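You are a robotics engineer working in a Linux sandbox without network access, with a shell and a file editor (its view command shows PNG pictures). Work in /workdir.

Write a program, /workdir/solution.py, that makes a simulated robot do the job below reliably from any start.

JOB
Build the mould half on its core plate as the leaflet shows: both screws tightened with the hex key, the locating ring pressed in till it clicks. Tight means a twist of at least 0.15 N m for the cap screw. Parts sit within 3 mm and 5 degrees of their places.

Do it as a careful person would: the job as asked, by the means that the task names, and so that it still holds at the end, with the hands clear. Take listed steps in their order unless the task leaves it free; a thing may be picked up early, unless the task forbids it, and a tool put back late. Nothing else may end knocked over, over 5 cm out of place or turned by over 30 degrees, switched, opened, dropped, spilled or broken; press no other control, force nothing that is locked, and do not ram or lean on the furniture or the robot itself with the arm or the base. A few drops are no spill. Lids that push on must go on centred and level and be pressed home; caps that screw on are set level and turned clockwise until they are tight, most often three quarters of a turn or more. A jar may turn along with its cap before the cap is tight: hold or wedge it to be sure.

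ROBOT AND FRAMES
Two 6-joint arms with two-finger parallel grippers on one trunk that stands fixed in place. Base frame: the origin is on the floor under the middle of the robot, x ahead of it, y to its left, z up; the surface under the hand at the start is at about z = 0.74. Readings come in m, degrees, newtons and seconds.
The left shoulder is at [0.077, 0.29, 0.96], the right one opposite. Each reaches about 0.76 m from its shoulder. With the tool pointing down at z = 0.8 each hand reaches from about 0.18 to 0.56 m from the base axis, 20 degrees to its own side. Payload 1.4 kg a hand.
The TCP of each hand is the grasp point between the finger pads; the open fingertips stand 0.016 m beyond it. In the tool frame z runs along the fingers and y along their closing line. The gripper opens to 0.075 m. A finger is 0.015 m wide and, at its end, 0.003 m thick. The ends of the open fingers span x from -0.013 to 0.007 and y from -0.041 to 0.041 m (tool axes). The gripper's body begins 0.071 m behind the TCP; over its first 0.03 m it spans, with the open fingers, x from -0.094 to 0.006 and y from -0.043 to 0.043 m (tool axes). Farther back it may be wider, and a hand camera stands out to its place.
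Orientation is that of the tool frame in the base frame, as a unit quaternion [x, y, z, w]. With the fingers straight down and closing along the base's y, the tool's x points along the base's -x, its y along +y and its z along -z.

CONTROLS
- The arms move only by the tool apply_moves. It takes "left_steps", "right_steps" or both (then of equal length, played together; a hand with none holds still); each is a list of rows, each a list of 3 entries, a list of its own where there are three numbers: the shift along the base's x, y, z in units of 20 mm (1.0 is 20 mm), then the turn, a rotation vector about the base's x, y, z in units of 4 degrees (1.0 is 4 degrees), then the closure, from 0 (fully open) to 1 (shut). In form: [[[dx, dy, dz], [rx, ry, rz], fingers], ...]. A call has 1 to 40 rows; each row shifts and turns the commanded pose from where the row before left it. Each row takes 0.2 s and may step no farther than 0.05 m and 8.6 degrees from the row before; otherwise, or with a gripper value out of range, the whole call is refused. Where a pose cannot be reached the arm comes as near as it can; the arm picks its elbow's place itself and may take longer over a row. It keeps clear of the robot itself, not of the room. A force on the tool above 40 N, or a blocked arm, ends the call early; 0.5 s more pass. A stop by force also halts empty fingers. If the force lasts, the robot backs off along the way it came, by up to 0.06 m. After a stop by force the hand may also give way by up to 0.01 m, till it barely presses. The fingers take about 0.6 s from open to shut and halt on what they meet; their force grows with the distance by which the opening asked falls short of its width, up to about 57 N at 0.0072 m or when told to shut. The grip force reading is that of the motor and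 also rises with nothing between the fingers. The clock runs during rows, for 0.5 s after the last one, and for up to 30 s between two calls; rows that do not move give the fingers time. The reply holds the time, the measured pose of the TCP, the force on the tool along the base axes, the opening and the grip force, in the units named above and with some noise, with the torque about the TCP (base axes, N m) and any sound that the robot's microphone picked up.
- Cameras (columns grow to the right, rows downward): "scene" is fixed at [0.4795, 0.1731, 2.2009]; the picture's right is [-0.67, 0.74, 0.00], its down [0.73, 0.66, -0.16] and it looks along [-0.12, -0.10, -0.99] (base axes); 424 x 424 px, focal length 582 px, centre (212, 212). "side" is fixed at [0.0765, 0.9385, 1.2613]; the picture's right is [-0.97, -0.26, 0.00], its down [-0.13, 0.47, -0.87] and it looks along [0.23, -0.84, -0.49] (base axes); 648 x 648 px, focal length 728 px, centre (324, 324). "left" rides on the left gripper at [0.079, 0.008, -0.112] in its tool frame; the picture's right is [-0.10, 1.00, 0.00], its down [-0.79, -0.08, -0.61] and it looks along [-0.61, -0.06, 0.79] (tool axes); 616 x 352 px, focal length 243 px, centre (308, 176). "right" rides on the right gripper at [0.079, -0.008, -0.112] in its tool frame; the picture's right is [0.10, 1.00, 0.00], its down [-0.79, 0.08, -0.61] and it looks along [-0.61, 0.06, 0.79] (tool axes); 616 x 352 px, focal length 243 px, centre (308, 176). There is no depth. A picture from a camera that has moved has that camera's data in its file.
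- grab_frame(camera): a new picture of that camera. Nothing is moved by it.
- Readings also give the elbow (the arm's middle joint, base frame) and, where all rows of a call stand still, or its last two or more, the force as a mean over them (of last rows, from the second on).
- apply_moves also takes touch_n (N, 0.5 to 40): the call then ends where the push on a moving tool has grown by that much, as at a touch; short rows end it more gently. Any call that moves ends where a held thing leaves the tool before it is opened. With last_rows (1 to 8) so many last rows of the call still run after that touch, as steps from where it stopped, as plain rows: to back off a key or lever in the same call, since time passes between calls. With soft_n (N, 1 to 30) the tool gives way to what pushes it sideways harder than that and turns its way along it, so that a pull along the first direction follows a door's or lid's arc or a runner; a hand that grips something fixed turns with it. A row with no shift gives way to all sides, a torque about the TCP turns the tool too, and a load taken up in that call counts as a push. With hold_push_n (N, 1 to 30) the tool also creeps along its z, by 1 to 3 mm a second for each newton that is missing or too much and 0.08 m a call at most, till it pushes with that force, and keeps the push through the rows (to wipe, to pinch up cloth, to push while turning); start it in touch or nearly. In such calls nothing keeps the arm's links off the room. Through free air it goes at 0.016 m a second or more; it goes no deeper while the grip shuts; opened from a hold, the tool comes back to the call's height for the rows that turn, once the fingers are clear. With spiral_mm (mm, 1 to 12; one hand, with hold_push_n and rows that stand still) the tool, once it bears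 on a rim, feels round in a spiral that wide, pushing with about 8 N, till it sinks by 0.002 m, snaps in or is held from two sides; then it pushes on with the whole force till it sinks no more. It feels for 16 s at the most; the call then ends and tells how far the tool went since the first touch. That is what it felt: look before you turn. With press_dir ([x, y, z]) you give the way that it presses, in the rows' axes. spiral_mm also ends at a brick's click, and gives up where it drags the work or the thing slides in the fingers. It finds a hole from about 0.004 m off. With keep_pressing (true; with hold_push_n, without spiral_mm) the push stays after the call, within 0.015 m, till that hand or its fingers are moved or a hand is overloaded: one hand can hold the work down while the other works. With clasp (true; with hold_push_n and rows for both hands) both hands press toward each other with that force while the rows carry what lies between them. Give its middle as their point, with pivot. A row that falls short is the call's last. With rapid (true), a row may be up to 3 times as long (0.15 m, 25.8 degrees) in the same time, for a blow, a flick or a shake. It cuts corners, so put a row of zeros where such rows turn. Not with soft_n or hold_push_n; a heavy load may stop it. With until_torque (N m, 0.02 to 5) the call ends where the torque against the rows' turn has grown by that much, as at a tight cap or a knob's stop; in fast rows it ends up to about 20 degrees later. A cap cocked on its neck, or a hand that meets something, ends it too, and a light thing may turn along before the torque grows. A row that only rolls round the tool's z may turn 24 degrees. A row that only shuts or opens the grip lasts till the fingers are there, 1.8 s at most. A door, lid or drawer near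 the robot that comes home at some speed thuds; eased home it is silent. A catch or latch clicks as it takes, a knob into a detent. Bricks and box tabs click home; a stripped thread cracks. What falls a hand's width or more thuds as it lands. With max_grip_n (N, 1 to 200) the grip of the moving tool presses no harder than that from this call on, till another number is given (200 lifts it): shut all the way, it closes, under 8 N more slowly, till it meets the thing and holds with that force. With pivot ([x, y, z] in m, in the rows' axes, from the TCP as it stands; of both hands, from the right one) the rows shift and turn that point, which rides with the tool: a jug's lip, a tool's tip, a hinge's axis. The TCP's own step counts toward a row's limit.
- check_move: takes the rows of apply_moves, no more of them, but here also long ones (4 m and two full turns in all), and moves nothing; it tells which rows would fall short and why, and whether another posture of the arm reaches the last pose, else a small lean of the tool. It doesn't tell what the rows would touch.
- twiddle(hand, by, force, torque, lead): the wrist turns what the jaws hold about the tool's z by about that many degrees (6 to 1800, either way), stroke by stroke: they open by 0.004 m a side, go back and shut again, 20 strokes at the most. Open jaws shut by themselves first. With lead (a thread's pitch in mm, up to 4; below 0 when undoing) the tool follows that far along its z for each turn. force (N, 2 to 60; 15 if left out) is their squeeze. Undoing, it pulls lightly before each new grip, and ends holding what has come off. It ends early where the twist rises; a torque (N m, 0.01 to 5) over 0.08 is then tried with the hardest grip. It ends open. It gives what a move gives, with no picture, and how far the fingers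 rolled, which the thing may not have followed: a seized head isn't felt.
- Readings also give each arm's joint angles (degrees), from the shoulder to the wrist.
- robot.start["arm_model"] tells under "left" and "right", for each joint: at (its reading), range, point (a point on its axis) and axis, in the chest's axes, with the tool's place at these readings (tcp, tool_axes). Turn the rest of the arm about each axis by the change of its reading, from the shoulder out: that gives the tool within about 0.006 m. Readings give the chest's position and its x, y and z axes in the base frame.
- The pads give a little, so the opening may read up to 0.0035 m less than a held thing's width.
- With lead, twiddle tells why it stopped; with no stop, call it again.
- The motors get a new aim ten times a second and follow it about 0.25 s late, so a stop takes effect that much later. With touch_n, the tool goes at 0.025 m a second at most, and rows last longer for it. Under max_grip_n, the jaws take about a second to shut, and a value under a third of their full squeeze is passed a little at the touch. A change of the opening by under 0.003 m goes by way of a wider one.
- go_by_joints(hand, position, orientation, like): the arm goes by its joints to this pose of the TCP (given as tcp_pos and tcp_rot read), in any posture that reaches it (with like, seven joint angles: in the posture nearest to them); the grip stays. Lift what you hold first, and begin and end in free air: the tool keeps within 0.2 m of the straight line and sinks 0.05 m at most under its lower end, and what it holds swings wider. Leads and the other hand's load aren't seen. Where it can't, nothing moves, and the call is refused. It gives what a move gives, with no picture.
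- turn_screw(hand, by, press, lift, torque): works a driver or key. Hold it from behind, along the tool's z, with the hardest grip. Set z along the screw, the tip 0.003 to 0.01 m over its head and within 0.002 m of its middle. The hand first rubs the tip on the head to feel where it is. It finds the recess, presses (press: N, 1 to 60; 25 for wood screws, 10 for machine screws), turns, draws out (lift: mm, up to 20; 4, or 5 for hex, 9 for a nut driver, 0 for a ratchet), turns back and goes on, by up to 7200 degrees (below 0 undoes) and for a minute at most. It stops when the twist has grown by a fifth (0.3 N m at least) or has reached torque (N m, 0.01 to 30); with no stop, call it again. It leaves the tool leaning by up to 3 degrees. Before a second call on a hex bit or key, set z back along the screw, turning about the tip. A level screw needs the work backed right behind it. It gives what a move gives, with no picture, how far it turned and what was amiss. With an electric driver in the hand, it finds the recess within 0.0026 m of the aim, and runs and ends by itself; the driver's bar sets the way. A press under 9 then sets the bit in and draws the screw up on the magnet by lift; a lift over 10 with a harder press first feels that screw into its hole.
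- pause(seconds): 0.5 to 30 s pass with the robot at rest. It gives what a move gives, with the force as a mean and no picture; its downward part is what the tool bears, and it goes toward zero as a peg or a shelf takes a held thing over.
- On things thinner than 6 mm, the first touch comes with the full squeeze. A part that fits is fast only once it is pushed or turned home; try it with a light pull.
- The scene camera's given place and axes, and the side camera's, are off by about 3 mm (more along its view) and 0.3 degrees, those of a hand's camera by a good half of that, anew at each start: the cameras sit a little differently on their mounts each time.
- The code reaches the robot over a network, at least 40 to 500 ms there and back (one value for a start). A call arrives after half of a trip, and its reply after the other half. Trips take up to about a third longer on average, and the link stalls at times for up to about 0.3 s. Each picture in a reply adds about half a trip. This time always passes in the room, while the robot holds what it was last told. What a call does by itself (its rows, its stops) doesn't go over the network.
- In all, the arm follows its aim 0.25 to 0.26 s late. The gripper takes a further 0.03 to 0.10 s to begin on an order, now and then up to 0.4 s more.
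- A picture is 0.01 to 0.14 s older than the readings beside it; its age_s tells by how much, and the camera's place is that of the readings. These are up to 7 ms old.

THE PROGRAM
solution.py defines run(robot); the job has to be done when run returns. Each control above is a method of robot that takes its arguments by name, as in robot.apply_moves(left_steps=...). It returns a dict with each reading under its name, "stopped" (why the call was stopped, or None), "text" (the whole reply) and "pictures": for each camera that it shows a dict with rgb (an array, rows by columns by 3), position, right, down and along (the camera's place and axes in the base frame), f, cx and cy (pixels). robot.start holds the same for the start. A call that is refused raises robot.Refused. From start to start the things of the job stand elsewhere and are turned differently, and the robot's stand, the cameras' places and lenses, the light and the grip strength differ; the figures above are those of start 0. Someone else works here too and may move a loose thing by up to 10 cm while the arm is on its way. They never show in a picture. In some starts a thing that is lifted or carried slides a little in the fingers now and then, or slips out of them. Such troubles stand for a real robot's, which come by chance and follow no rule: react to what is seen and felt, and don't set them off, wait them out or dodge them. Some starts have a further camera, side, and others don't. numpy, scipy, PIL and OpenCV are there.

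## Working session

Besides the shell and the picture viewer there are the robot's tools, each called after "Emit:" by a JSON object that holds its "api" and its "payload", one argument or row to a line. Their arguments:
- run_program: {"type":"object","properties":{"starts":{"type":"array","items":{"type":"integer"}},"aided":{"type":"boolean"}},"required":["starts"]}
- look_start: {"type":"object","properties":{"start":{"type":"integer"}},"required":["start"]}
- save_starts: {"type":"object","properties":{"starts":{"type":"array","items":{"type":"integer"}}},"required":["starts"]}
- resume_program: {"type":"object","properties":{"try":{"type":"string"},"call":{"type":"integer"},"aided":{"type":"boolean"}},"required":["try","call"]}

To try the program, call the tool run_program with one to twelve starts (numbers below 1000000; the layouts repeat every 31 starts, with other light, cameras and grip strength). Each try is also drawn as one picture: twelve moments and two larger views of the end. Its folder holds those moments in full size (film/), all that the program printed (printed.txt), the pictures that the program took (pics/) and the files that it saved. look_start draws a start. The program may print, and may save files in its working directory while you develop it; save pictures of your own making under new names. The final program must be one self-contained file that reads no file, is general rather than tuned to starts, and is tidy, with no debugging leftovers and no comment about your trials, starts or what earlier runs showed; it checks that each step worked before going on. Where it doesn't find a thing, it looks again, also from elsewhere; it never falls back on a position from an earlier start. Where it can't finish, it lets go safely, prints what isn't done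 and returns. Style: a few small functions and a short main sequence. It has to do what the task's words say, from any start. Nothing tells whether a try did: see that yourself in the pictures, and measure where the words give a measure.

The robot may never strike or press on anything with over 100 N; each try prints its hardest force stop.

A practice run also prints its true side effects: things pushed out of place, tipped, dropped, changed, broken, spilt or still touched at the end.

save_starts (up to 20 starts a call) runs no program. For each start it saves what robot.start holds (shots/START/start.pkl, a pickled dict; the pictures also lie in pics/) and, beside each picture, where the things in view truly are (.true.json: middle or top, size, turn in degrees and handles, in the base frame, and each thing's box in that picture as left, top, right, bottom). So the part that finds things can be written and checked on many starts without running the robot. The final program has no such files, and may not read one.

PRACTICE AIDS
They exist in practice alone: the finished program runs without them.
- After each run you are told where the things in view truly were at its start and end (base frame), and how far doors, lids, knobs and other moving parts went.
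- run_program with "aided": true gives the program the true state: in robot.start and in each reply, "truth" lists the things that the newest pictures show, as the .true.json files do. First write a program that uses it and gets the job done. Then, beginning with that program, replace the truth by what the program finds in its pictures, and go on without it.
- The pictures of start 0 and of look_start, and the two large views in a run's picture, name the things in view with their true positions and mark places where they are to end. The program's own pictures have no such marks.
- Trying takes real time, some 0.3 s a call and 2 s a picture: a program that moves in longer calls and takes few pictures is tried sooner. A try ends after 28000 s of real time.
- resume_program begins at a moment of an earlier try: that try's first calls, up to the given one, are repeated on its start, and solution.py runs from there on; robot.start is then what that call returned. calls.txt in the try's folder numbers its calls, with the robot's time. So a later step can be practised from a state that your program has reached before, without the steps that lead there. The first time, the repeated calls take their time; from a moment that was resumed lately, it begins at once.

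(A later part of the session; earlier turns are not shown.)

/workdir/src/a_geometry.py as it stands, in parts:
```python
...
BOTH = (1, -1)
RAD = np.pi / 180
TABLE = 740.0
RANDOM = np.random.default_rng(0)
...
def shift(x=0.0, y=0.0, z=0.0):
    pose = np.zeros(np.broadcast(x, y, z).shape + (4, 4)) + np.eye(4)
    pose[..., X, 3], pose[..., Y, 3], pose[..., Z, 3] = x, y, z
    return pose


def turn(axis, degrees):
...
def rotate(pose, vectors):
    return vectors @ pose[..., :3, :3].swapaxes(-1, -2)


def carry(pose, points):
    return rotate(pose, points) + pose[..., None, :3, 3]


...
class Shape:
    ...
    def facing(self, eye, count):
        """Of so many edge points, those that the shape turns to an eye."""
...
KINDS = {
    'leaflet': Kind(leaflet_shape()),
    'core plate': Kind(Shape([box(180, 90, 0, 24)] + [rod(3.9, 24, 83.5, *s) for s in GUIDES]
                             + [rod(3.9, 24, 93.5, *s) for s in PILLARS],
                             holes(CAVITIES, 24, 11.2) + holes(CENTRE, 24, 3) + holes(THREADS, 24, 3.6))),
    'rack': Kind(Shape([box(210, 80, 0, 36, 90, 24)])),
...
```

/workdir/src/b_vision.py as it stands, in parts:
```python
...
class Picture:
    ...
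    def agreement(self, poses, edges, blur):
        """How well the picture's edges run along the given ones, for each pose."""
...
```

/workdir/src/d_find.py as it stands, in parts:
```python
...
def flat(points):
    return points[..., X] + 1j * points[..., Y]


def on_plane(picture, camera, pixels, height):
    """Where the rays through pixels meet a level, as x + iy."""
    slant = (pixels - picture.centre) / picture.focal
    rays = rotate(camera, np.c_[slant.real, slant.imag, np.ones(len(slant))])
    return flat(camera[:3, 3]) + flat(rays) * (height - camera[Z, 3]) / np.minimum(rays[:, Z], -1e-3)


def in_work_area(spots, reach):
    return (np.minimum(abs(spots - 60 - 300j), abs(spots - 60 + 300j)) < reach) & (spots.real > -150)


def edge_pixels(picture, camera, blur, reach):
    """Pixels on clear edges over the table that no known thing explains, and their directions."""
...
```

View /workdir/v/a.png

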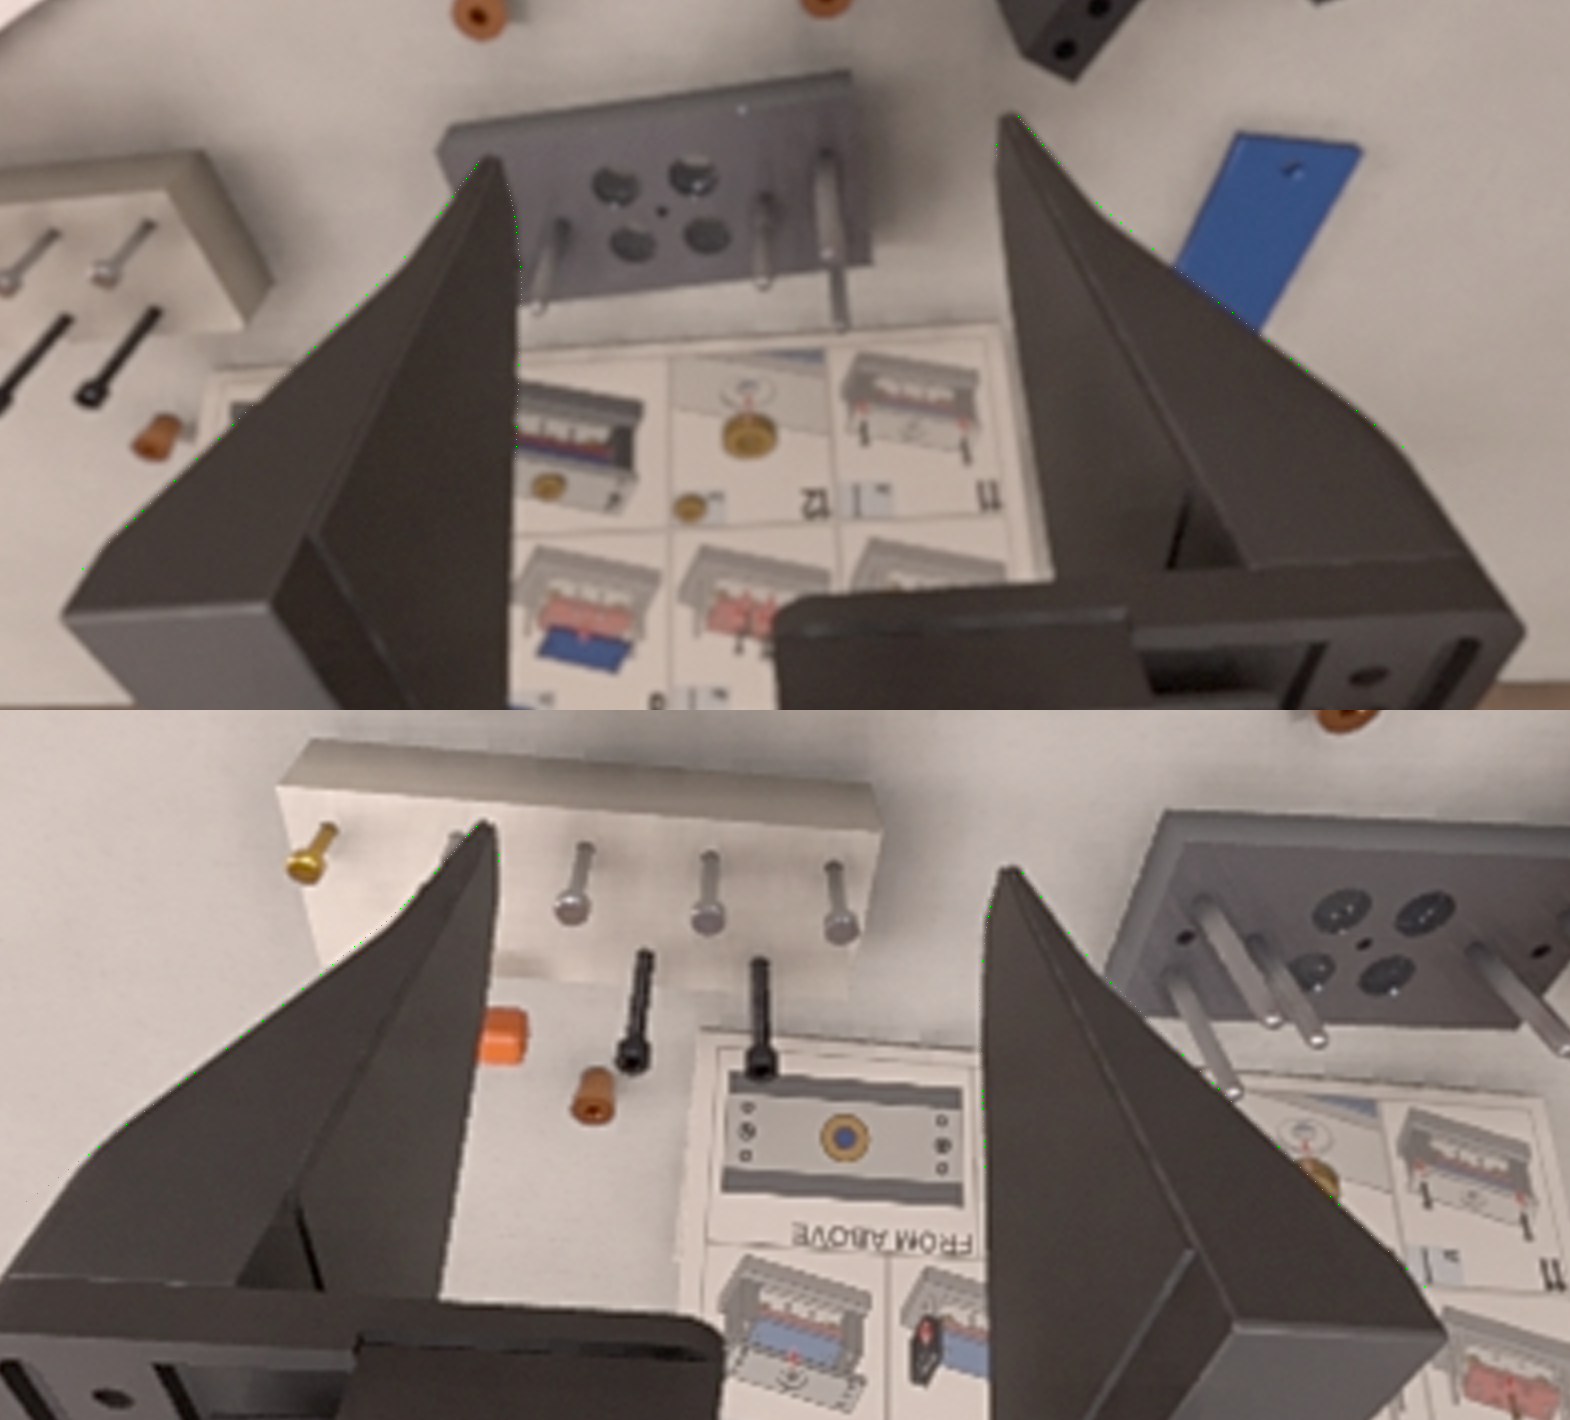

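```bash
cd /workdir && ls && wc -l src/* && cat src/d_find.py
```

```text
ba.py
build.py
cal0.py
corefits.pkl
dev.py
dims.py
ed.py
exlib.py
exlib2.py
kin0.py
ld.py
lib.py
mont.py
o1
pics
rp.py
runs
shots
solution.py
src
start0
stats.py
t1.py
t10.py
t11.py
t12.py
t2.py
t3.py
t4.py
t5.py
t6.py
t7.py
t8.py
t9.py
tops.py
v
views.pkl
vis0.py
x_survey.py
  208 src/a_geometry.py
  153 src/b_vision.py
  193 src/c_belief.py
   46 src/d_find.py
   78 src/e_terrain.py
   97 src/f_arm.py
  146 src/g_world.py
  921 total
# ---------------------------------------------------------------- finding things

def flat(points):
    return points[..., X] + 1j * points[..., Y]


def on_plane(picture, camera, pixels, height):
    """Where the rays through pixels meet a level, as x + iy."""
    slant = (pixels - picture.centre) / picture.focal
    rays = rotate(camera, np.c_[slant.real, slant.imag, np.ones(len(slant))])
    return flat(camera[:3, 3]) + flat(rays) * (height - camera[Z, 3]) / np.minimum(rays[:, Z], -1e-3)


def in_work_area(spots, reach):
    return (np.minimum(abs(spots - 60 - 300j), abs(spots - 60 + 300j)) < reach) & (spots.real > -150)


def edge_pixels(picture, camera, blur, reach):
    """Pixels on clear edges over the table that no known thing explains, and their directions."""
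    field, power = picture.field(blur).view('c8')[..., 0], picture.tensor[..., 2]
    rows, columns = np.nonzero((abs(field) > 0.35) & (power > picture.grain / 2))
    pixels, ways = columns + 1j * rows, np.exp(0.5j * np.angle(field[rows, columns]))
    beside = [map_coordinates(power, (p.imag, p.real), order=1) for p in (pixels + 1j * ways, pixels - 1j * ways)]
    keep = (power[rows, columns] > np.maximum(*beside)) & in_work_area(on_plane(picture, camera, pixels, TABLE), reach)
    return pixels[keep], ways[keep]


def table_colour(picture, camera):
    spots = shift(RANDOM.uniform(170, 800, 1500), RANDOM.uniform(-650, 650, 1500), TABLE)[:, :3, 3]
    colours = np.r_[picture.colours(carry(inv(camera), spots)), [(150, 150, 150)]]
    return np.quantile(colours, 0.65, axis=0)


def looks_like(picture, thing, pose):
    """Whether the colours at a pose, taken against the table's, can be those of a thing."""
    colours = picture.colours(carry(pose, thing.shape.body), thing) / picture.white
    if len(colours) < 15 or thing.name in ('leaflet', 'sprue puller', 'fingers'):
        return True
    hue, saturation, value = cv2.cvtColor(colours.astype('f4')[None], cv2.COLOR_RGB2HSV)[0].T
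    if thing.kind.hue is not None:
        return np.mean((abs((hue - thing.kind.hue + 180) % 360 - 180) < 10) & (saturation > 0.4)) > 0.25
    if thing.name in ('spacer block', 'cap screw'):
        return np.mean((value < 0.6) & (saturation * value < 0.15)) > 0.5
    return np.mean((saturation < 0.3) & (value > 0.2)) > 0.5
```

```bash
cd /workdir && cat src/a_geometry.py
```

```text
"""Builds the mould half on its core plate.

One filter keeps the places of all things and the errors of both arms, from edges
in the pictures. Lengths are in mm, angles in degrees, poses are 4 x 4 matrices.
"""
import collections
import functools
import itertools

import cv2
import numpy as np
from numpy.linalg import inv, norm
from scipy.ndimage import map_coordinates
from scipy.spatial import ConvexHull
from scipy.spatial.transform import Rotation

X, Y, Z = range(3)
BOTH = (1, -1)
RAD = np.pi / 180
TABLE = 740.0
RANDOM = np.random.default_rng(0)


class Trouble(Exception):
    """A step did not work."""


# ---------------------------------------------------------------- poses

def shift(x=0.0, y=0.0, z=0.0):
    pose = np.zeros(np.broadcast(x, y, z).shape + (4, 4)) + np.eye(4)
    pose[..., X, 3], pose[..., Y, 3], pose[..., Z, 3] = x, y, z
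    return pose


def turn(axis, degrees):
    angle = np.radians(degrees)
    pose = np.zeros(angle.shape + (4, 4)) + np.eye(4)
    i, j = (axis + 1) % 3, (axis + 2) % 3
    pose[..., i, i] = pose[..., j, j] = np.cos(angle)
    pose[..., j, i], pose[..., i, j] = np.sin(angle), -np.sin(angle)
    return pose


def twist(step):
    """The pose for a shift and a rotation vector."""
    step = np.asarray(step, float)
    pose = shift(*step[..., :3].T)
    pose[..., :3, :3] = Rotation.from_rotvec(step[..., 3:] * RAD).as_matrix()
    return pose


def gap(start, end):
    """The shift and rotation vector that lead from one pose to another, in the first one's axes."""
    step = inv(start) @ end
    return np.concatenate([step[..., :3, 3], Rotation.from_matrix(step[..., :3, :3]).as_rotvec() / RAD], -1)


def adjoint(pose):
    """Carries small twists from a pose's own axes into its parent's."""
    x, y, z = pose[:3, 3] * RAD
    matrix = np.zeros((6, 6))
    matrix[:3, :3] = matrix[3:, 3:] = pose[:3, :3]
    matrix[:3, 3:] = [[0, -z, y], [z, 0, -x], [-y, x, 0]] @ pose[:3, :3]
    return matrix


def rotate(pose, vectors):
    return vectors @ pose[..., :3, :3].swapaxes(-1, -2)


def carry(pose, points):
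    return rotate(pose, points) + pose[..., None, :3, 3]


# ---------------------------------------------------------------- shapes
# An edge point is a row: place, direction, and the radius of the rod whose outline it is.

def line(start, end, radius=0.0):
    way = np.subtract(end, start, dtype=float)
    count = max(1, round(norm(way)))
    places = start + np.outer((np.arange(count) + 0.5) / count, way)
    return np.c_[places, np.tile([*way / norm(way), radius], (count, 1))]


def circle(x, y, z, radius, count=None):
    angle = np.linspace(0, 2 * np.pi, count or round(6.3 * radius), endpoint=False)
    cos, sin, zero = np.cos(angle), np.sin(angle), 0 * angle
    return np.c_[x + radius * cos, y + radius * sin, z + zero, -sin, cos, zero, zero]


def holes(spots, z, radius):
    return [circle(x, y, z, radius) for x, y in spots]


def box(length, width, low, high, x=0.0, y=0.0):
    """A solid: its corners and its edges."""
    corners = np.array([(x + i * length / 2, y + j * width / 2, z) for i in BOTH for j in BOTH for z in (low, high)])
    return corners, [line(a, b) for a, b in itertools.combinations(corners, 2) if np.sum(a != b) == 1]


def rod(radius, low, high, x=0.0, y=0.0):
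    corners = np.vstack([circle(x, y, z, radius, 12)[:, :3] for z in (low, high)])
    sides = [line((x, y, low), (x, y, high), side * radius) for side in BOTH]
    return corners, sides + [circle(x, y, z, radius) for z in (low, high)]


class Shape:
    """Convex solids with further edges drawn on them; the origin is the middle of the foot."""

    def __init__(self, solids, marks=()):
        self.solids = [np.array(corners, float) for corners, _ in solids]
        self.corners = np.vstack(self.solids)
        self.size = np.ptp(self.corners, axis=0)
        edges = [edge for _, some in solids for edge in some] + list(marks)
        self.edges = np.random.default_rng(0).permutation(np.vstack(edges))
        self.body = RANDOM.dirichlet(np.full(len(self.solids[0]), 2 / len(self.solids[0])), 150) @ self.solids[0]
        self.body[::2, Z] = self.solids[0][:, Z].max()
        planes = [np.unique(ConvexHull(c).equations.round(4), axis=0) for c in self.solids]
        self.planes = np.stack([np.resize(p, (max(map(len, planes)), 4)) for p in planes], 1).astype('f4')

    def hides(self, eye, points, margin):
        """Which points this shape, grown by a margin, hides from an eye (all in its own axes)."""
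        slope = self.planes[..., :3] @ (points - eye).T.astype('f4') + 1e-9
        reach = (margin - self.planes @ np.r_[eye, 1]).astype('f4')[..., None] / slope
        enters, leaves = np.where(slope < 0, reach, 0).max(0), np.where(slope > 0, reach, 1).min(0)
        return (enters < leaves).any(0)

    def facing(self, eye, count):
        """Of so many edge points, those that the shape turns to an eye."""
        edges = self.edges[:count].copy()
        aside = np.cross(edges[:, 3:6], edges[:, :3] - eye)
        room = (aside ** 2).sum(1) - edges[:, 6] ** 2
        edges[:, :3] += aside * (edges[:, 6] / np.sqrt(np.maximum(room, 1)))[:, None]
        return edges[(room > edges[:, 6] ** 2) & ~self.hides(eye, edges[:, :3], -0.1)]


CENTRE = [(0, 0)]
CAVITIES = [(17 * i, 16 * j) for i in BOTH for j in BOTH]
GUIDES = [(46 * i, 0) for i in BOTH]
PILLARS = [(74 * i, 18 * j) for i in BOTH for j in BOTH]
THREADS = [(74 * i, 0) for i in BOTH]


def leaflet_shape():
    """A sheet with a printed grid; it leans back along x from its lower edge."""
    def spot(up, across, back=0):
        return up * 0.5 + back, 210 - across, up * 0.866 + 2
    steps = np.linspace(0, 304, 12)
    strips = [([spot(up, across, back) for up in pair for across in (0, 420) for back in (0, 0.1)], [])
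              for pair in zip(steps, steps[1:])]
    rows = [line(spot(up, 0), spot(up, 420)) for up in (0, 98, 187, 273, 304)]
    sides = [line(spot(0, across), spot(304, across)) for across in (0, 420)]
    columns = [line(spot(98, across), spot(273, across)) for across in (88, 168, 249, 330)]
    return Shape(strips, rows + 2 * sides + columns)


# hue: the middle of a coloured thing's hues; grips: (width, yaw, height of the fingertips, offsets along x);
# seats: where it goes on the core plate; gates: heights over the seat at which it enters a hole.
Kind = collections.namedtuple('Kind', 'shape hue grips seats gates', defaults=(None, (), (), ()))


def seats(spots, z):
    return [shift(x, y, z) for x, y in spots]


PLATE_GRIPS = [(56, 0, 1.5, (0, 12, -12, 25, -25, 40, -40))]
KINDS = {
    'leaflet': Kind(leaflet_shape()),
    'core plate': Kind(Shape([box(180, 90, 0, 24)] + [rod(3.9, 24, 83.5, *s) for s in GUIDES]
                             + [rod(3.9, 24, 93.5, *s) for s in PILLARS],
                             holes(CAVITIES, 24, 11.2) + holes(CENTRE, 24, 3) + holes(THREADS, 24, 3.6))),
    'rack': Kind(Shape([box(210, 80, 0, 36, 90, 24)])),
    'clamp plate': Kind(Shape([box(180, 56, 0, 12)], holes(PILLARS + THREADS, 12, 4.6) + holes(CENTRE, 12, 19.1)),
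                        None, PLATE_GRIPS, seats(CENTRE, 86), (8,)),
    'pin retainer': Kind(Shape([box(116, 56, 0, 12)], holes(GUIDES, 12, 4) + holes(CAVITIES + CENTRE, 12, 6.2)),
                         2, PLATE_GRIPS, seats(CENTRE, 60), (24,)),
    'ejector plate': Kind(Shape([box(116, 56, 0, 9)], holes(GUIDES, 9, 4.1)),
                          222, PLATE_GRIPS, seats(CENTRE, 72), (12,)),
    'support plate': Kind(Shape([box(116, 56, 0, 10)], holes(GUIDES, 10, 4) + holes(CAVITIES + CENTRE, 10, 3.15)),
                          None, PLATE_GRIPS, seats(CENTRE, 24), (60,)),
    'spacer block': Kind(Shape([box(24, 56, 0, 62)], holes([(0, -18), (0, 0), (0, 18)], 62, 4.1)),
                         None, [(56, 0, 47, (0,)), (24, 90, 50, (0,))], seats(THREADS, 24), (70,)),
    'locating ring': Kind(Shape([rod(19, 0, 12)], holes(CENTRE, 12, 8)),
                          42, [(38, 0, 4.5, (0,))], seats(CENTRE, 94), (4,)),
    'core insert': Kind(Shape([rod(10.8, 15.3, 22.6), rod(8.6, 0, 15.3)], holes(CENTRE, 22.6, 3.8)),
                        22, [(22, 0, 15.5, (0,))], seats(CAVITIES, 1), (23, 15.5)),
    'return spring': Kind(Shape([rod(9.6, 0, 26)], holes(CENTRE, 26, 4.6)),
                          45, [(19, 0, 14, (0,))], seats(GUIDES, 34), (50,)),
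    'sprue puller': Kind(Shape([rod(5.7, 51, 57), rod(2.85, 0, 51)]),
                         None, [(12, 0, 50, (0,))], seats(CENTRE, 15), (57, 51, 19, 9)),
    'ejector pin': Kind(Shape([rod(5.6, 63, 69), rod(2.85, 0, 63)]),
                        None, [(12, 0, 62, (0,))], seats(CAVITIES, 3), (69, 63, 31, 21)),
    'cap screw': Kind(Shape([rod(6, 81.6, 88.8), rod(3.55, 0, 81.6)]),
                      None, [(12, 0, 80, (0,))], seats(THREADS, 16.4), (81.6, 69.6)),
    'hex key': Kind(Shape([box(68, 14, 72, 87), rod(3, 0, 72)]), 18, [(15, 0, 70, (0, 15, -15))]),
}
RACK_PLACES = {'ejector pin': seats([(0, 0), (45, 0), (90, 0), (135, 0)], 6), 'sprue puller': seats([(180, 0)], 6),
               'cap screw': seats([(22.5, 48), (67.5, 48)], 6), 'hex key': seats([(140, 48)], 6)}


def joined(items):
    """One shape from several with their poses."""
    return Shape([(carry(pose, corners), []) for shape, pose in items for corners in shape.solids],
                 [np.c_[carry(pose, shape.edges[:, :3]), rotate(pose, shape.edges[:, 3:6]), shape.edges[:, 6]]
                  for shape, pose in items])
```

```bash
cd /workdir && cat >> src/d_find.py <<'EOF'

def lay_on_edges(picture, camera, anchors, size):
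    """Places and yaws that lay some level edge of a thing on some edge in the picture."""
    pixels, ways = edge_pixels(picture, camera, 2.0 if size > 100 else 1.0, 730 + size)
    some = RANDOM.permutation(np.repeat(np.arange(len(pixels)), int(2 + size / 6)))[:120000]
    anchors, pixels = RANDOM.choice(anchors, len(some)), pixels[some]
    spots, ahead = (on_plane(picture, camera, p, TABLE + anchors[:, Z])
                    for p in (pixels, pixels + ways[some] * RANDOM.choice(BOTH, len(some))))
    yaws = np.angle((ahead - spots) / flat(anchors[:, 3:]))
    return spots - np.exp(1j * yaws) * flat(anchors), yaws


def guesses(picture, camera, shape, rest, count):
    """The likeliest poses of a shape that rests on the table in a given way."""
    edges = shape.facing(carry(inv(rest), np.array([[0, 40, 2000]]))[0], 1500)
    level = edges[abs(rotate(rest, edges[:, 3:6])[:, Z]) < 0.15]
    straight = abs(level[:, 3:6]).max(1) == 1
    level = level[straight] if straight.mean() > 0.15 else level
    spots, yaws = lay_on_edges(picture, camera, np.c_[carry(rest, level[:, :3]), rotate(rest, level[:, 3:6])],
                               shape.size.max())
    sensible = in_work_area(spots, 800)
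    if shape is KINDS['leaflet'].shape:
        sensible &= (np.cos(yaws - np.angle(spots)) > 0.7) & (abs(spots) > 400)
    spots, yaws = spots[sensible], yaws[sensible]
    if not len(spots):
        return []
    rounds = ((level[:14], 2.0, len(spots) // 6 + 9, 0), (edges[:50], 2.0, 500, 0), (edges[:150], 2.0, 100, 4),
              (edges[:150], 1.3, 50, 2), (edges[:200], 1.0, 100, 0))
    for points, blur, keep, jitter in rounds:
        poses = shift(spots.real, spots.imag, TABLE) @ turn(Z, yaws / RAD) @ rest
        best = np.argsort(-picture.agreement(inv(camera) @ poses, points, blur))
        if keep <= 100:
            best = best[np.sort(np.unique(np.round(spots[best] / 5), return_index=True)[1])]
        spots, yaws, poses = spots[best[:keep]], yaws[best[:keep]], poses[best[:keep]]
        if jitter:
            noise = jitter * RANDOM.normal(size=(3, 8, len(spots))) * np.sign(np.arange(8))[:, None]
            spots, yaws = (spots + noise[0] + 1j * noise[1]).ravel(), (yaws + noise[2] * 2 / shape.size.max()).ravel()
    return poses[~np.tril(abs(spots[:, None] - spots) < 12, -1).any(1)][:count]

EOF
which git; git init -q . 2>/dev/null; printf 'runs\nshots\nv\npics\nstart0\no1\n*.pkl\n__pycache__\n' > .gitignore; git add -A >/dev/null 2>&1; git -c user.name=a -c user.email=a@b commit -qm base; cat src/b_vision.py src/c_belief.py
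```

```text
# ---------------------------------------------------------------- pictures

class Picture:
    """A camera's picture. Pixels are complex numbers; poses are given in the camera's axes."""

    def __init__(self, data):
        self.rgb = np.asarray(data['rgb'])
        self.focal, self.centre = data['f'], complex(data['cx'] - 0.5, data['cy'] - 0.5)
        self.told = shift(*np.multiply(data['position'], 1000))
        axes = np.transpose([data['right'], data['down'], data['along']])
        self.told[:3, :3] = Rotation.from_matrix(axes).as_matrix()
        image = cv2.GaussianBlur(self.rgb.astype('f4'), (0, 0), 0.5)
        self.slopes = [cv2.Scharr(image, -1, 1 - i, i, scale=1 / 32) for i in (0, 1)]
        across, down = self.slopes
        xx, yy, xy = (cv2.transform(p, np.ones((1, 3))) for p in (across * across, down * down, across * down))
        self.tensor = cv2.merge([xx - yy, 2 * xy, xx + yy])
        self.grain = 3 + 4 * float(np.quantile(self.tensor[::4, ::4, 2], 0.4))
        self.white = np.full(3, 150.0)
        self.fields, self.blockers, self.unexplained = {}, [], np.ones(self.rgb.shape[:2], 'u1')

    def pixels(self, points):
        return self.centre + (points[..., X] + 1j * points[..., Y]) * (self.focal / np.maximum(points[..., Z], 1))

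    def inside(self, pixels, border=3):
        rows, columns = self.rgb.shape[:2]
        return (abs(pixels.real - columns / 2) < columns / 2 - border) & (abs(pixels.imag - rows / 2) < rows / 2 - border)

    def trace(self, pose, edges):
        """The pixels of edge points, and their ways in pixels per mm."""
        points = carry(pose, edges[:, :3])
        pixels = self.pixels(points)
        return pixels, self.pixels(points + rotate(pose, edges[:, 3:6])) - pixels

    def field(self, blur):
        """Each pixel's doubled edge direction, long on clear edges that stand out from those around."""
        if blur not in self.fields:
            tensor = cv2.GaussianBlur(self.tensor, (0, 0), blur)
            field = tensor[..., :2] / -(tensor[..., 2:] + self.grain / blur)
            self.fields[blur] = (field - 0.7 * cv2.blur(field, (17, 17))) * self.unexplained[..., None]
        return self.fields[blur]

    def cover(self, shape, pose):
        """Leaves what a known shape covers out of further searches."""
        for corners in shape.solids:
            points = carry(pose, corners)
            if points[:, Z].max() > 30:
                pixels = self.pixels(np.maximum(points, (-np.inf, -np.inf, 10)))
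                cv2.fillConvexPoly(self.unexplained, cv2.convexHull(np.c_[pixels.real, pixels.imag].round().astype('i4')), 0)
        for field in self.fields.values():
            field[self.unexplained == 0] = 0

    def colours(self, points, skip=None):
        """The colours at those of the points that are in view."""
        pixels = self.pixels(points[self.unblocked(points, skip)]).round()
        return self.rgb[pixels.imag.astype(int), pixels.real.astype(int)].astype('f4')

    def agreement(self, poses, edges, blur):
        """How well the picture's edges run along the given ones, for each pose."""
        scores = []
        for some in np.array_split(poses.astype('f4'), 1 + len(poses) * len(edges) // 30000):
            pixels, ways = self.trace(some, edges.astype('f4'))
            seen = sample(self.field(blur), pixels, cv2.INTER_NEAREST).view('c8')[..., 0]
            scores.append((seen * ways.conj() / (ways + 1e-9)).real.mean(-1))
        return np.concatenate(scores)

    def unblocked(self, points, skip=None):
        """Which points are in view, hidden by nothing that is known."""
        pixels = self.pixels(points)
        free = self.inside(pixels) & (points[:, Z] > 20)
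        for owner, shape, back, margin, frame in self.blockers:
            near = free & (pixels.real > frame[0]) & (pixels.real < frame[1])
            near &= (pixels.imag > frame[2]) & (pixels.imag < frame[3])
            if owner is not skip and near.any():
                free[near] = ~shape.hides(back[:3, 3], carry(back, points[near]), margin)
        return free

    def block(self, owner, shape, pose, margin):
        pixels = self.pixels(carry(pose, shape.corners))
        frame = pixels.real.min() - 9, pixels.real.max() + 9, pixels.imag.min() - 9, pixels.imag.max() + 9
        self.blockers.append((owner, shape, inv(pose), margin, frame))

    def outline(self, shape, pose, skip=None, count=900):
        """The visible edge points of a shape, and their share of those that face the camera."""
        edges = shape.facing(inv(pose)[:3, 3], count)
        free = self.unblocked(carry(pose, edges[:, :3]), skip)
        return edges[free], free.sum() / max(len(free), 1)

    def nearest_edges(self, pixels, normals, reach):
        """How far along each normal an edge lies, and how clear it is (0 to 1)."""
        steps = np.arange(-reach - 0.5, reach + 0.6, 0.5)
        across, down = (sample(s, pixels[:, None] + normals[:, None] * steps, cv2.INTER_CUBIC) for s in self.slopes)
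        cos, sin = normals.real[:, None, None].astype('f4'), normals.imag[:, None, None].astype('f4')
        steep, askew = (np.sqrt(np.einsum('ijk,ijk->ij', s, s)) for s in (across * cos + down * sin, down * cos - across * sin))
        before, here, after = steep[:, :-2], steep[:, 1:-1], steep[:, 2:]
        peaks = (here >= before) & (here > after) & (here > 1.8 * askew[:, 1:-1])
        best = np.arange(len(pixels)), (peaks * np.sqrt(here) * np.exp(-(steps[1:-1] / reach) ** 2)).argmax(1)
        before, here, after, found = before[best], here[best], after[best], peaks[best]
        between = found * 0.25 * (before - after) / np.minimum(before - 2 * here + after, -1e-6)
        return steps[best[1] + 1] + between, found * here ** 2 / (here ** 2 + self.grain)

    def leverage(self, pose, edges):
        """Edge pixels, normals, pixels per mm along them, and how a twist moves them along the normals."""
        pixels, ways = self.trace(pose, edges)
        normals = 1j * ways / (abs(ways) + 1e-9)
        outward = ((pixels - self.centre) * normals.conj()).real / self.focal
        depth = carry(pose, edges[:, :3])[:, Z:]
        pull = (np.c_[normals.real, normals.imag, -outward] * self.focal / depth) @ pose[:3, :3]
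        return pixels, normals, abs(ways), np.c_[pull, np.cross(edges[:, :3], pull) * RAD]

    def search(self, pose, edges, spread):
        """The twist, among those likely under a covariance, that best lays the edges on the picture's."""
        root = np.linalg.cholesky(spread)
        doubt = np.quantile(norm(self.leverage(pose, edges)[3] @ root, axis=1), 0.8)
        best, scale = np.zeros((1, 6)), 1.5
        while doubt * scale > 1.2:
            count = int(np.clip(8 * (doubt * scale) ** 2, 120, 2500))
            tries = np.r_[best, np.resize(best, (count, 6)) + scale * RANDOM.normal(size=(count, 6)) @ root.T]
            score = self.agreement(pose @ twist(tries), edges, 2.0 if doubt * scale > 6 else 1.0)
            score -= 0.002 * ((tries @ inv(root).T) ** 2).sum(1)
            best, scale = tries[np.argsort(-score)[:max(3, count // 60)]], scale * 0.55
        return best[0]

    def match(self, shape, pose, spread, skip=None):
        """Fits a shape near a pose of a given covariance; None if too little of it is in view."""
        edges, share = self.outline(shape, pose, skip)
        if len(edges) < 25:
            return None
        step, prior = self.search(pose, edges[:130], spread), inv(spread)
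        if norm(step) > 3:
            edges, share = self.outline(shape, pose @ twist(step), skip)
            if len(edges) < 25:
                return None
        for reach in (3.5, 2.5, 1.5, 1.5):
            pixels, normals, length, lever = self.leverage(pose @ twist(step), edges)
            offsets, clear = self.nearest_edges(pixels, normals, reach)
            change = np.zeros(6)
            for _ in range(3):
                miss = offsets - lever @ change
                weight = 1.5 * clear * np.minimum(length, 1.5) / (1 + (3 * miss / reach) ** 2) ** 2
                gain = lever.T * weight @ lever
                change = np.linalg.solve(gain + prior, lever.T @ (weight * offsets) - prior @ step)
            step = step + change
        support = np.average(clear * (abs(miss) < 0.8), weights=length)
        return Match(step, gain, support, share, step @ prior @ step)


def sample(image, pixels, method):
    return cv2.remap(image, pixels.real.astype('f4'), pixels.imag.astype('f4'), method)


Match = collections.namedtuple('Match', 'step gain support share surprise')


# ---------------------------------------------------------------- what is believed

class Belief:
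    """The joint covariance of all unknowns."""

    def __init__(self):
        self.unknowns, self.cov = [], np.zeros((0, 0))

    def correct(self, jacobian, spread, step, gain):
        link = self.cov @ jacobian.T @ inv(spread)
        self.cov -= link @ (spread - inv(inv(spread) + gain)) @ link.T
        self.cov = (self.cov + self.cov.T) / 2
        steps = (link @ step).reshape(-1, 6)
        for unknown, numbers, pose in zip(self.unknowns, steps, twist(steps)):
            unknown.nudge(numbers, pose)


class Unknown:
    """Six estimated numbers."""

    def __init__(self, belief, sigma, value=0.0):
        self.belief, self.value = belief, np.zeros(6) + value
        self.slots = slice(len(belief.cov), len(belief.cov) + 6)
        belief.unknowns.append(self)
        belief.cov = np.pad(belief.cov, (0, 6))
        self.doubt(sigma)

    def doubt(self, sigma, keep=1.0):
        """Keeps so much of what is known and adds new uncertainty."""
        cov, keep = self.belief.cov, np.ones(6) * keep
        self.value *= keep
        cov[self.slots] *= keep[:, None]
        cov[:, self.slots] *= keep
        cov[self.slots, self.slots] += np.diag(np.square(sigma))

    def nudge(self, numbers, _):
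        self.value += numbers


class Frame(Unknown):
    """An estimated pose, relative to a parent or to the robot's base frame."""

    def __init__(self, belief, sigma, local, parent=None):
        super().__init__(belief, sigma)
        self.local, self.parent = local, parent

    def nudge(self, _, pose):
        self.local = self.local @ pose

    @property
    def pose(self):
        return self.parent.pose @ self.local if self.parent else self.local

    def jacobian(self):
        matrix = self.parent.jacobian() if self.parent else np.zeros((6, len(self.belief.cov)))
        matrix[:, self.slots] = adjoint(self.pose)
        return matrix

    def relative_to(self, other):
        """How the unknowns move this frame, in its own axes, against another one."""
        return adjoint(inv(self.pose)) @ (self.jacobian() - (other.jacobian() if other else 0))

    def attach(self, parent):
        """Gives it another parent, where it is."""
        matrix, cov = self.relative_to(parent), self.belief.cov
        cov[self.slots] = matrix @ cov
        cov[:, self.slots] = cov @ matrix.T
        self.local, self.parent = inv(parent.pose) @ self.pose if parent else self.pose, parent

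    def put(self, parent, local, sigma):
        self.parent, self.local = parent, local
        self.doubt(sigma, keep=0)


class Thing(Frame):
    """A thing of the job."""

    def __init__(self, belief, name, kind):
        super().__init__(belief, np.ones(6), np.eye(4))
        self.name, self.kind, self.shape = name, kind, kind.shape
        self.lost, self.seen, self.match = True, None, None

    @property
    def known(self):
        return not self.lost and getattr(self.parent, 'known', True)


# ---------------------------------------------------------------- the arms' geometry

JOINT_AXES = Z, Y, Y, Y, X, Z
JOINT_STEPS = shift(), shift(20), shift(z=264), shift(-60, 0, 245), shift(z=74), shift()
JOINT_LOW, JOINT_HIGH = np.array([-125, -60, 14, -88, -88, -118]), np.array([125, 118, 170, 88, 88, 118])
WRIST_TO_TCP = shift(44.3, 0, 166.2)
OPENING = 75.0


def links(joints):
    """The poses of the six joints and of the tool, from the shoulder."""
    poses = [np.eye(4)]
    for axis, step, angle in zip(JOINT_AXES, JOINT_STEPS, np.moveaxis(joints, -1, 0)):
        poses.append(poses[-1] @ step @ turn(axis, angle))
    return poses[1:] + [poses[-1] @ WRIST_TO_TCP]


def solve(pose):
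    """The joint angles for tool poses given from the shoulder."""
    x, y, z = np.moveaxis((pose @ inv(WRIST_TO_TCP))[..., :3, 3], -1, 0)
    swing = np.arctan2(y, x)
    axes = turn(Z, -swing / RAD) @ pose
    pitch = np.arctan2(axes[..., X, Z], axes[..., Z, Z]) % (2 * np.pi)
    out, up = np.hypot(x, y) - 74 * np.sin(pitch) - 20, z - 74 * np.cos(pitch)
    upper, lower = 264, np.hypot(245, 60)
    bend = np.arccos(np.clip((out ** 2 + up ** 2 - upper ** 2 - lower ** 2) / (2 * upper * lower), -1, 1))
    lean = np.arctan2(out, up) - np.arctan2(lower * np.sin(bend), upper + lower * np.cos(bend))
    elbow = bend + np.arctan2(60, 245)
    wrist = -np.arcsin(np.clip(axes[..., Y, Z], -1, 1)), np.arctan2(axes[..., Y, X], axes[..., Y, Y])
    return np.stack([swing, lean, elbow, pitch - lean - elbow, *wrist], -1) / RAD


def screws(poses):
    """The twist that a degree of each joint gives."""
    return np.transpose([adjoint(pose)[:, 3 + axis] for pose, axis in zip(poses, JOINT_AXES)])


def weight_torques(joints):
    """The torques of the arm's own weight, in N m."""
    poses = np.array(links(joints)[:6])
    places = poses[:, :3, 3]
    middles = (places + np.r_[places[1:], carry(poses[5], np.array([[0, 0, 140]]))]) / 2
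    masses = np.array([0, 1.5, 1.0, 0.47, 0.4, 0.7])
    moments = np.cross([masses[i:] @ (middles[i:] - places[i]) for i in range(6)], [0, 0, -9.81e-3])
    return (moments * poses[range(6), :3, JOINT_AXES]).sum(1)


@functools.lru_cache(maxsize=None)
def gripper_shape(opening):
    """The fingers and the gripper's body in tool axes, with the edges that the hand's camera sees."""
    profile = [(16, -4, 2.7), (13.5, -8, 3.2), (4, -16, 5), (-8, -24, 7.7), (-25, -36, 13.8), (-55, -68, 25.5)]
    solids, marks = [], []
    for side in BOTH:
        rings = [[(x, side * (opening / 2 + y), z) for x, y in ((back, 0), (back, thick), (6, thick), (6, 0))]
                 for z, back, thick in profile]
        solids += [(np.vstack(rings[:4]), []), (np.vstack(rings[3:]), [])]
        marks += [line(a[2], b[2]) for a, b in zip(rings, rings[1:])]
        rear = [(x, side * (opening / 2 + y), z) for x, y, z in FINGER_REAR]
        marks += [line(a, b) for a, b in zip(rear, rear[1:])]
    solids += [(box(100, max(opening + 52, 90), -101, -55, -44)[0], [])]
    return Shape(solids, marks)


FINGER_REAR = [(0, 0.6, 19), (-8, 1.2, 19), (-18, 2.3, 17), (-40, 2.3, -18)]


class Tool:
    """Where a gripper truly is: the joint readings with their estimated errors."""
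    PLAY = np.array([0.11, 0.03, 0.03, 0.06, 0.06, 0.06])

    def __init__(self, belief, side):
        self.shoulder = shift(60, 300 * side, 960)
        self.base = Frame(belief, (2.5, 2.5, 2.5, 0.7, 0.7, 0.1), self.shoulder)
        self.offset = Unknown(belief, (1.2, 0.9, 0.9, 2.2, 2.2, 3))
        self.sag = Unknown(belief, (0.001, 0.03, 0.04, 0.15, 0.2, 0.2), (0, 0.04, 0.09, 0.35, 0.5, 0.3))
        self.play = Unknown(belief, self.PLAY)
        self.joints = self.torques = np.zeros(6)
        self.known = None, None

    def read(self, joints):
        keep = 0.9 * np.exp(-abs(joints - self.joints) / (0.5, 8, 8, 8, 2, 2))
        self.play.doubt(self.PLAY * np.sqrt(1 - keep ** 2), keep)
        self.joints, self.torques = joints, weight_torques(joints)

    def links(self):
        joints = self.joints + self.offset.value + self.sag.value * self.torques + self.play.value
        if not np.array_equal(joints, self.known[0]):
            self.known = joints, np.array(links(joints))
        return self.base.pose @ self.known[1]

    @property
    def pose(self):
        return self.links()[-1]

    def jacobian(self):
        matrix, twists = self.base.jacobian(), screws(self.links())
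        matrix[:, self.offset.slots] = matrix[:, self.play.slots] = twists
        matrix[:, self.sag.slots] = twists * self.torques
        return matrix

    def joints_for(self, poses):
        """The joint readings at which the tool truly has these poses, which lie near each other."""
        joints = solve(inv(self.base.pose) @ poses) - self.offset.value
        return joints - self.sag.value * weight_torques(np.median(joints.reshape(-1, 6), 0))

which: no git in (/usr/local/sbin:/usr/local/bin:/usr/sbin:/usr/bin:/sbin:/bin)
bash: git: command not found
```

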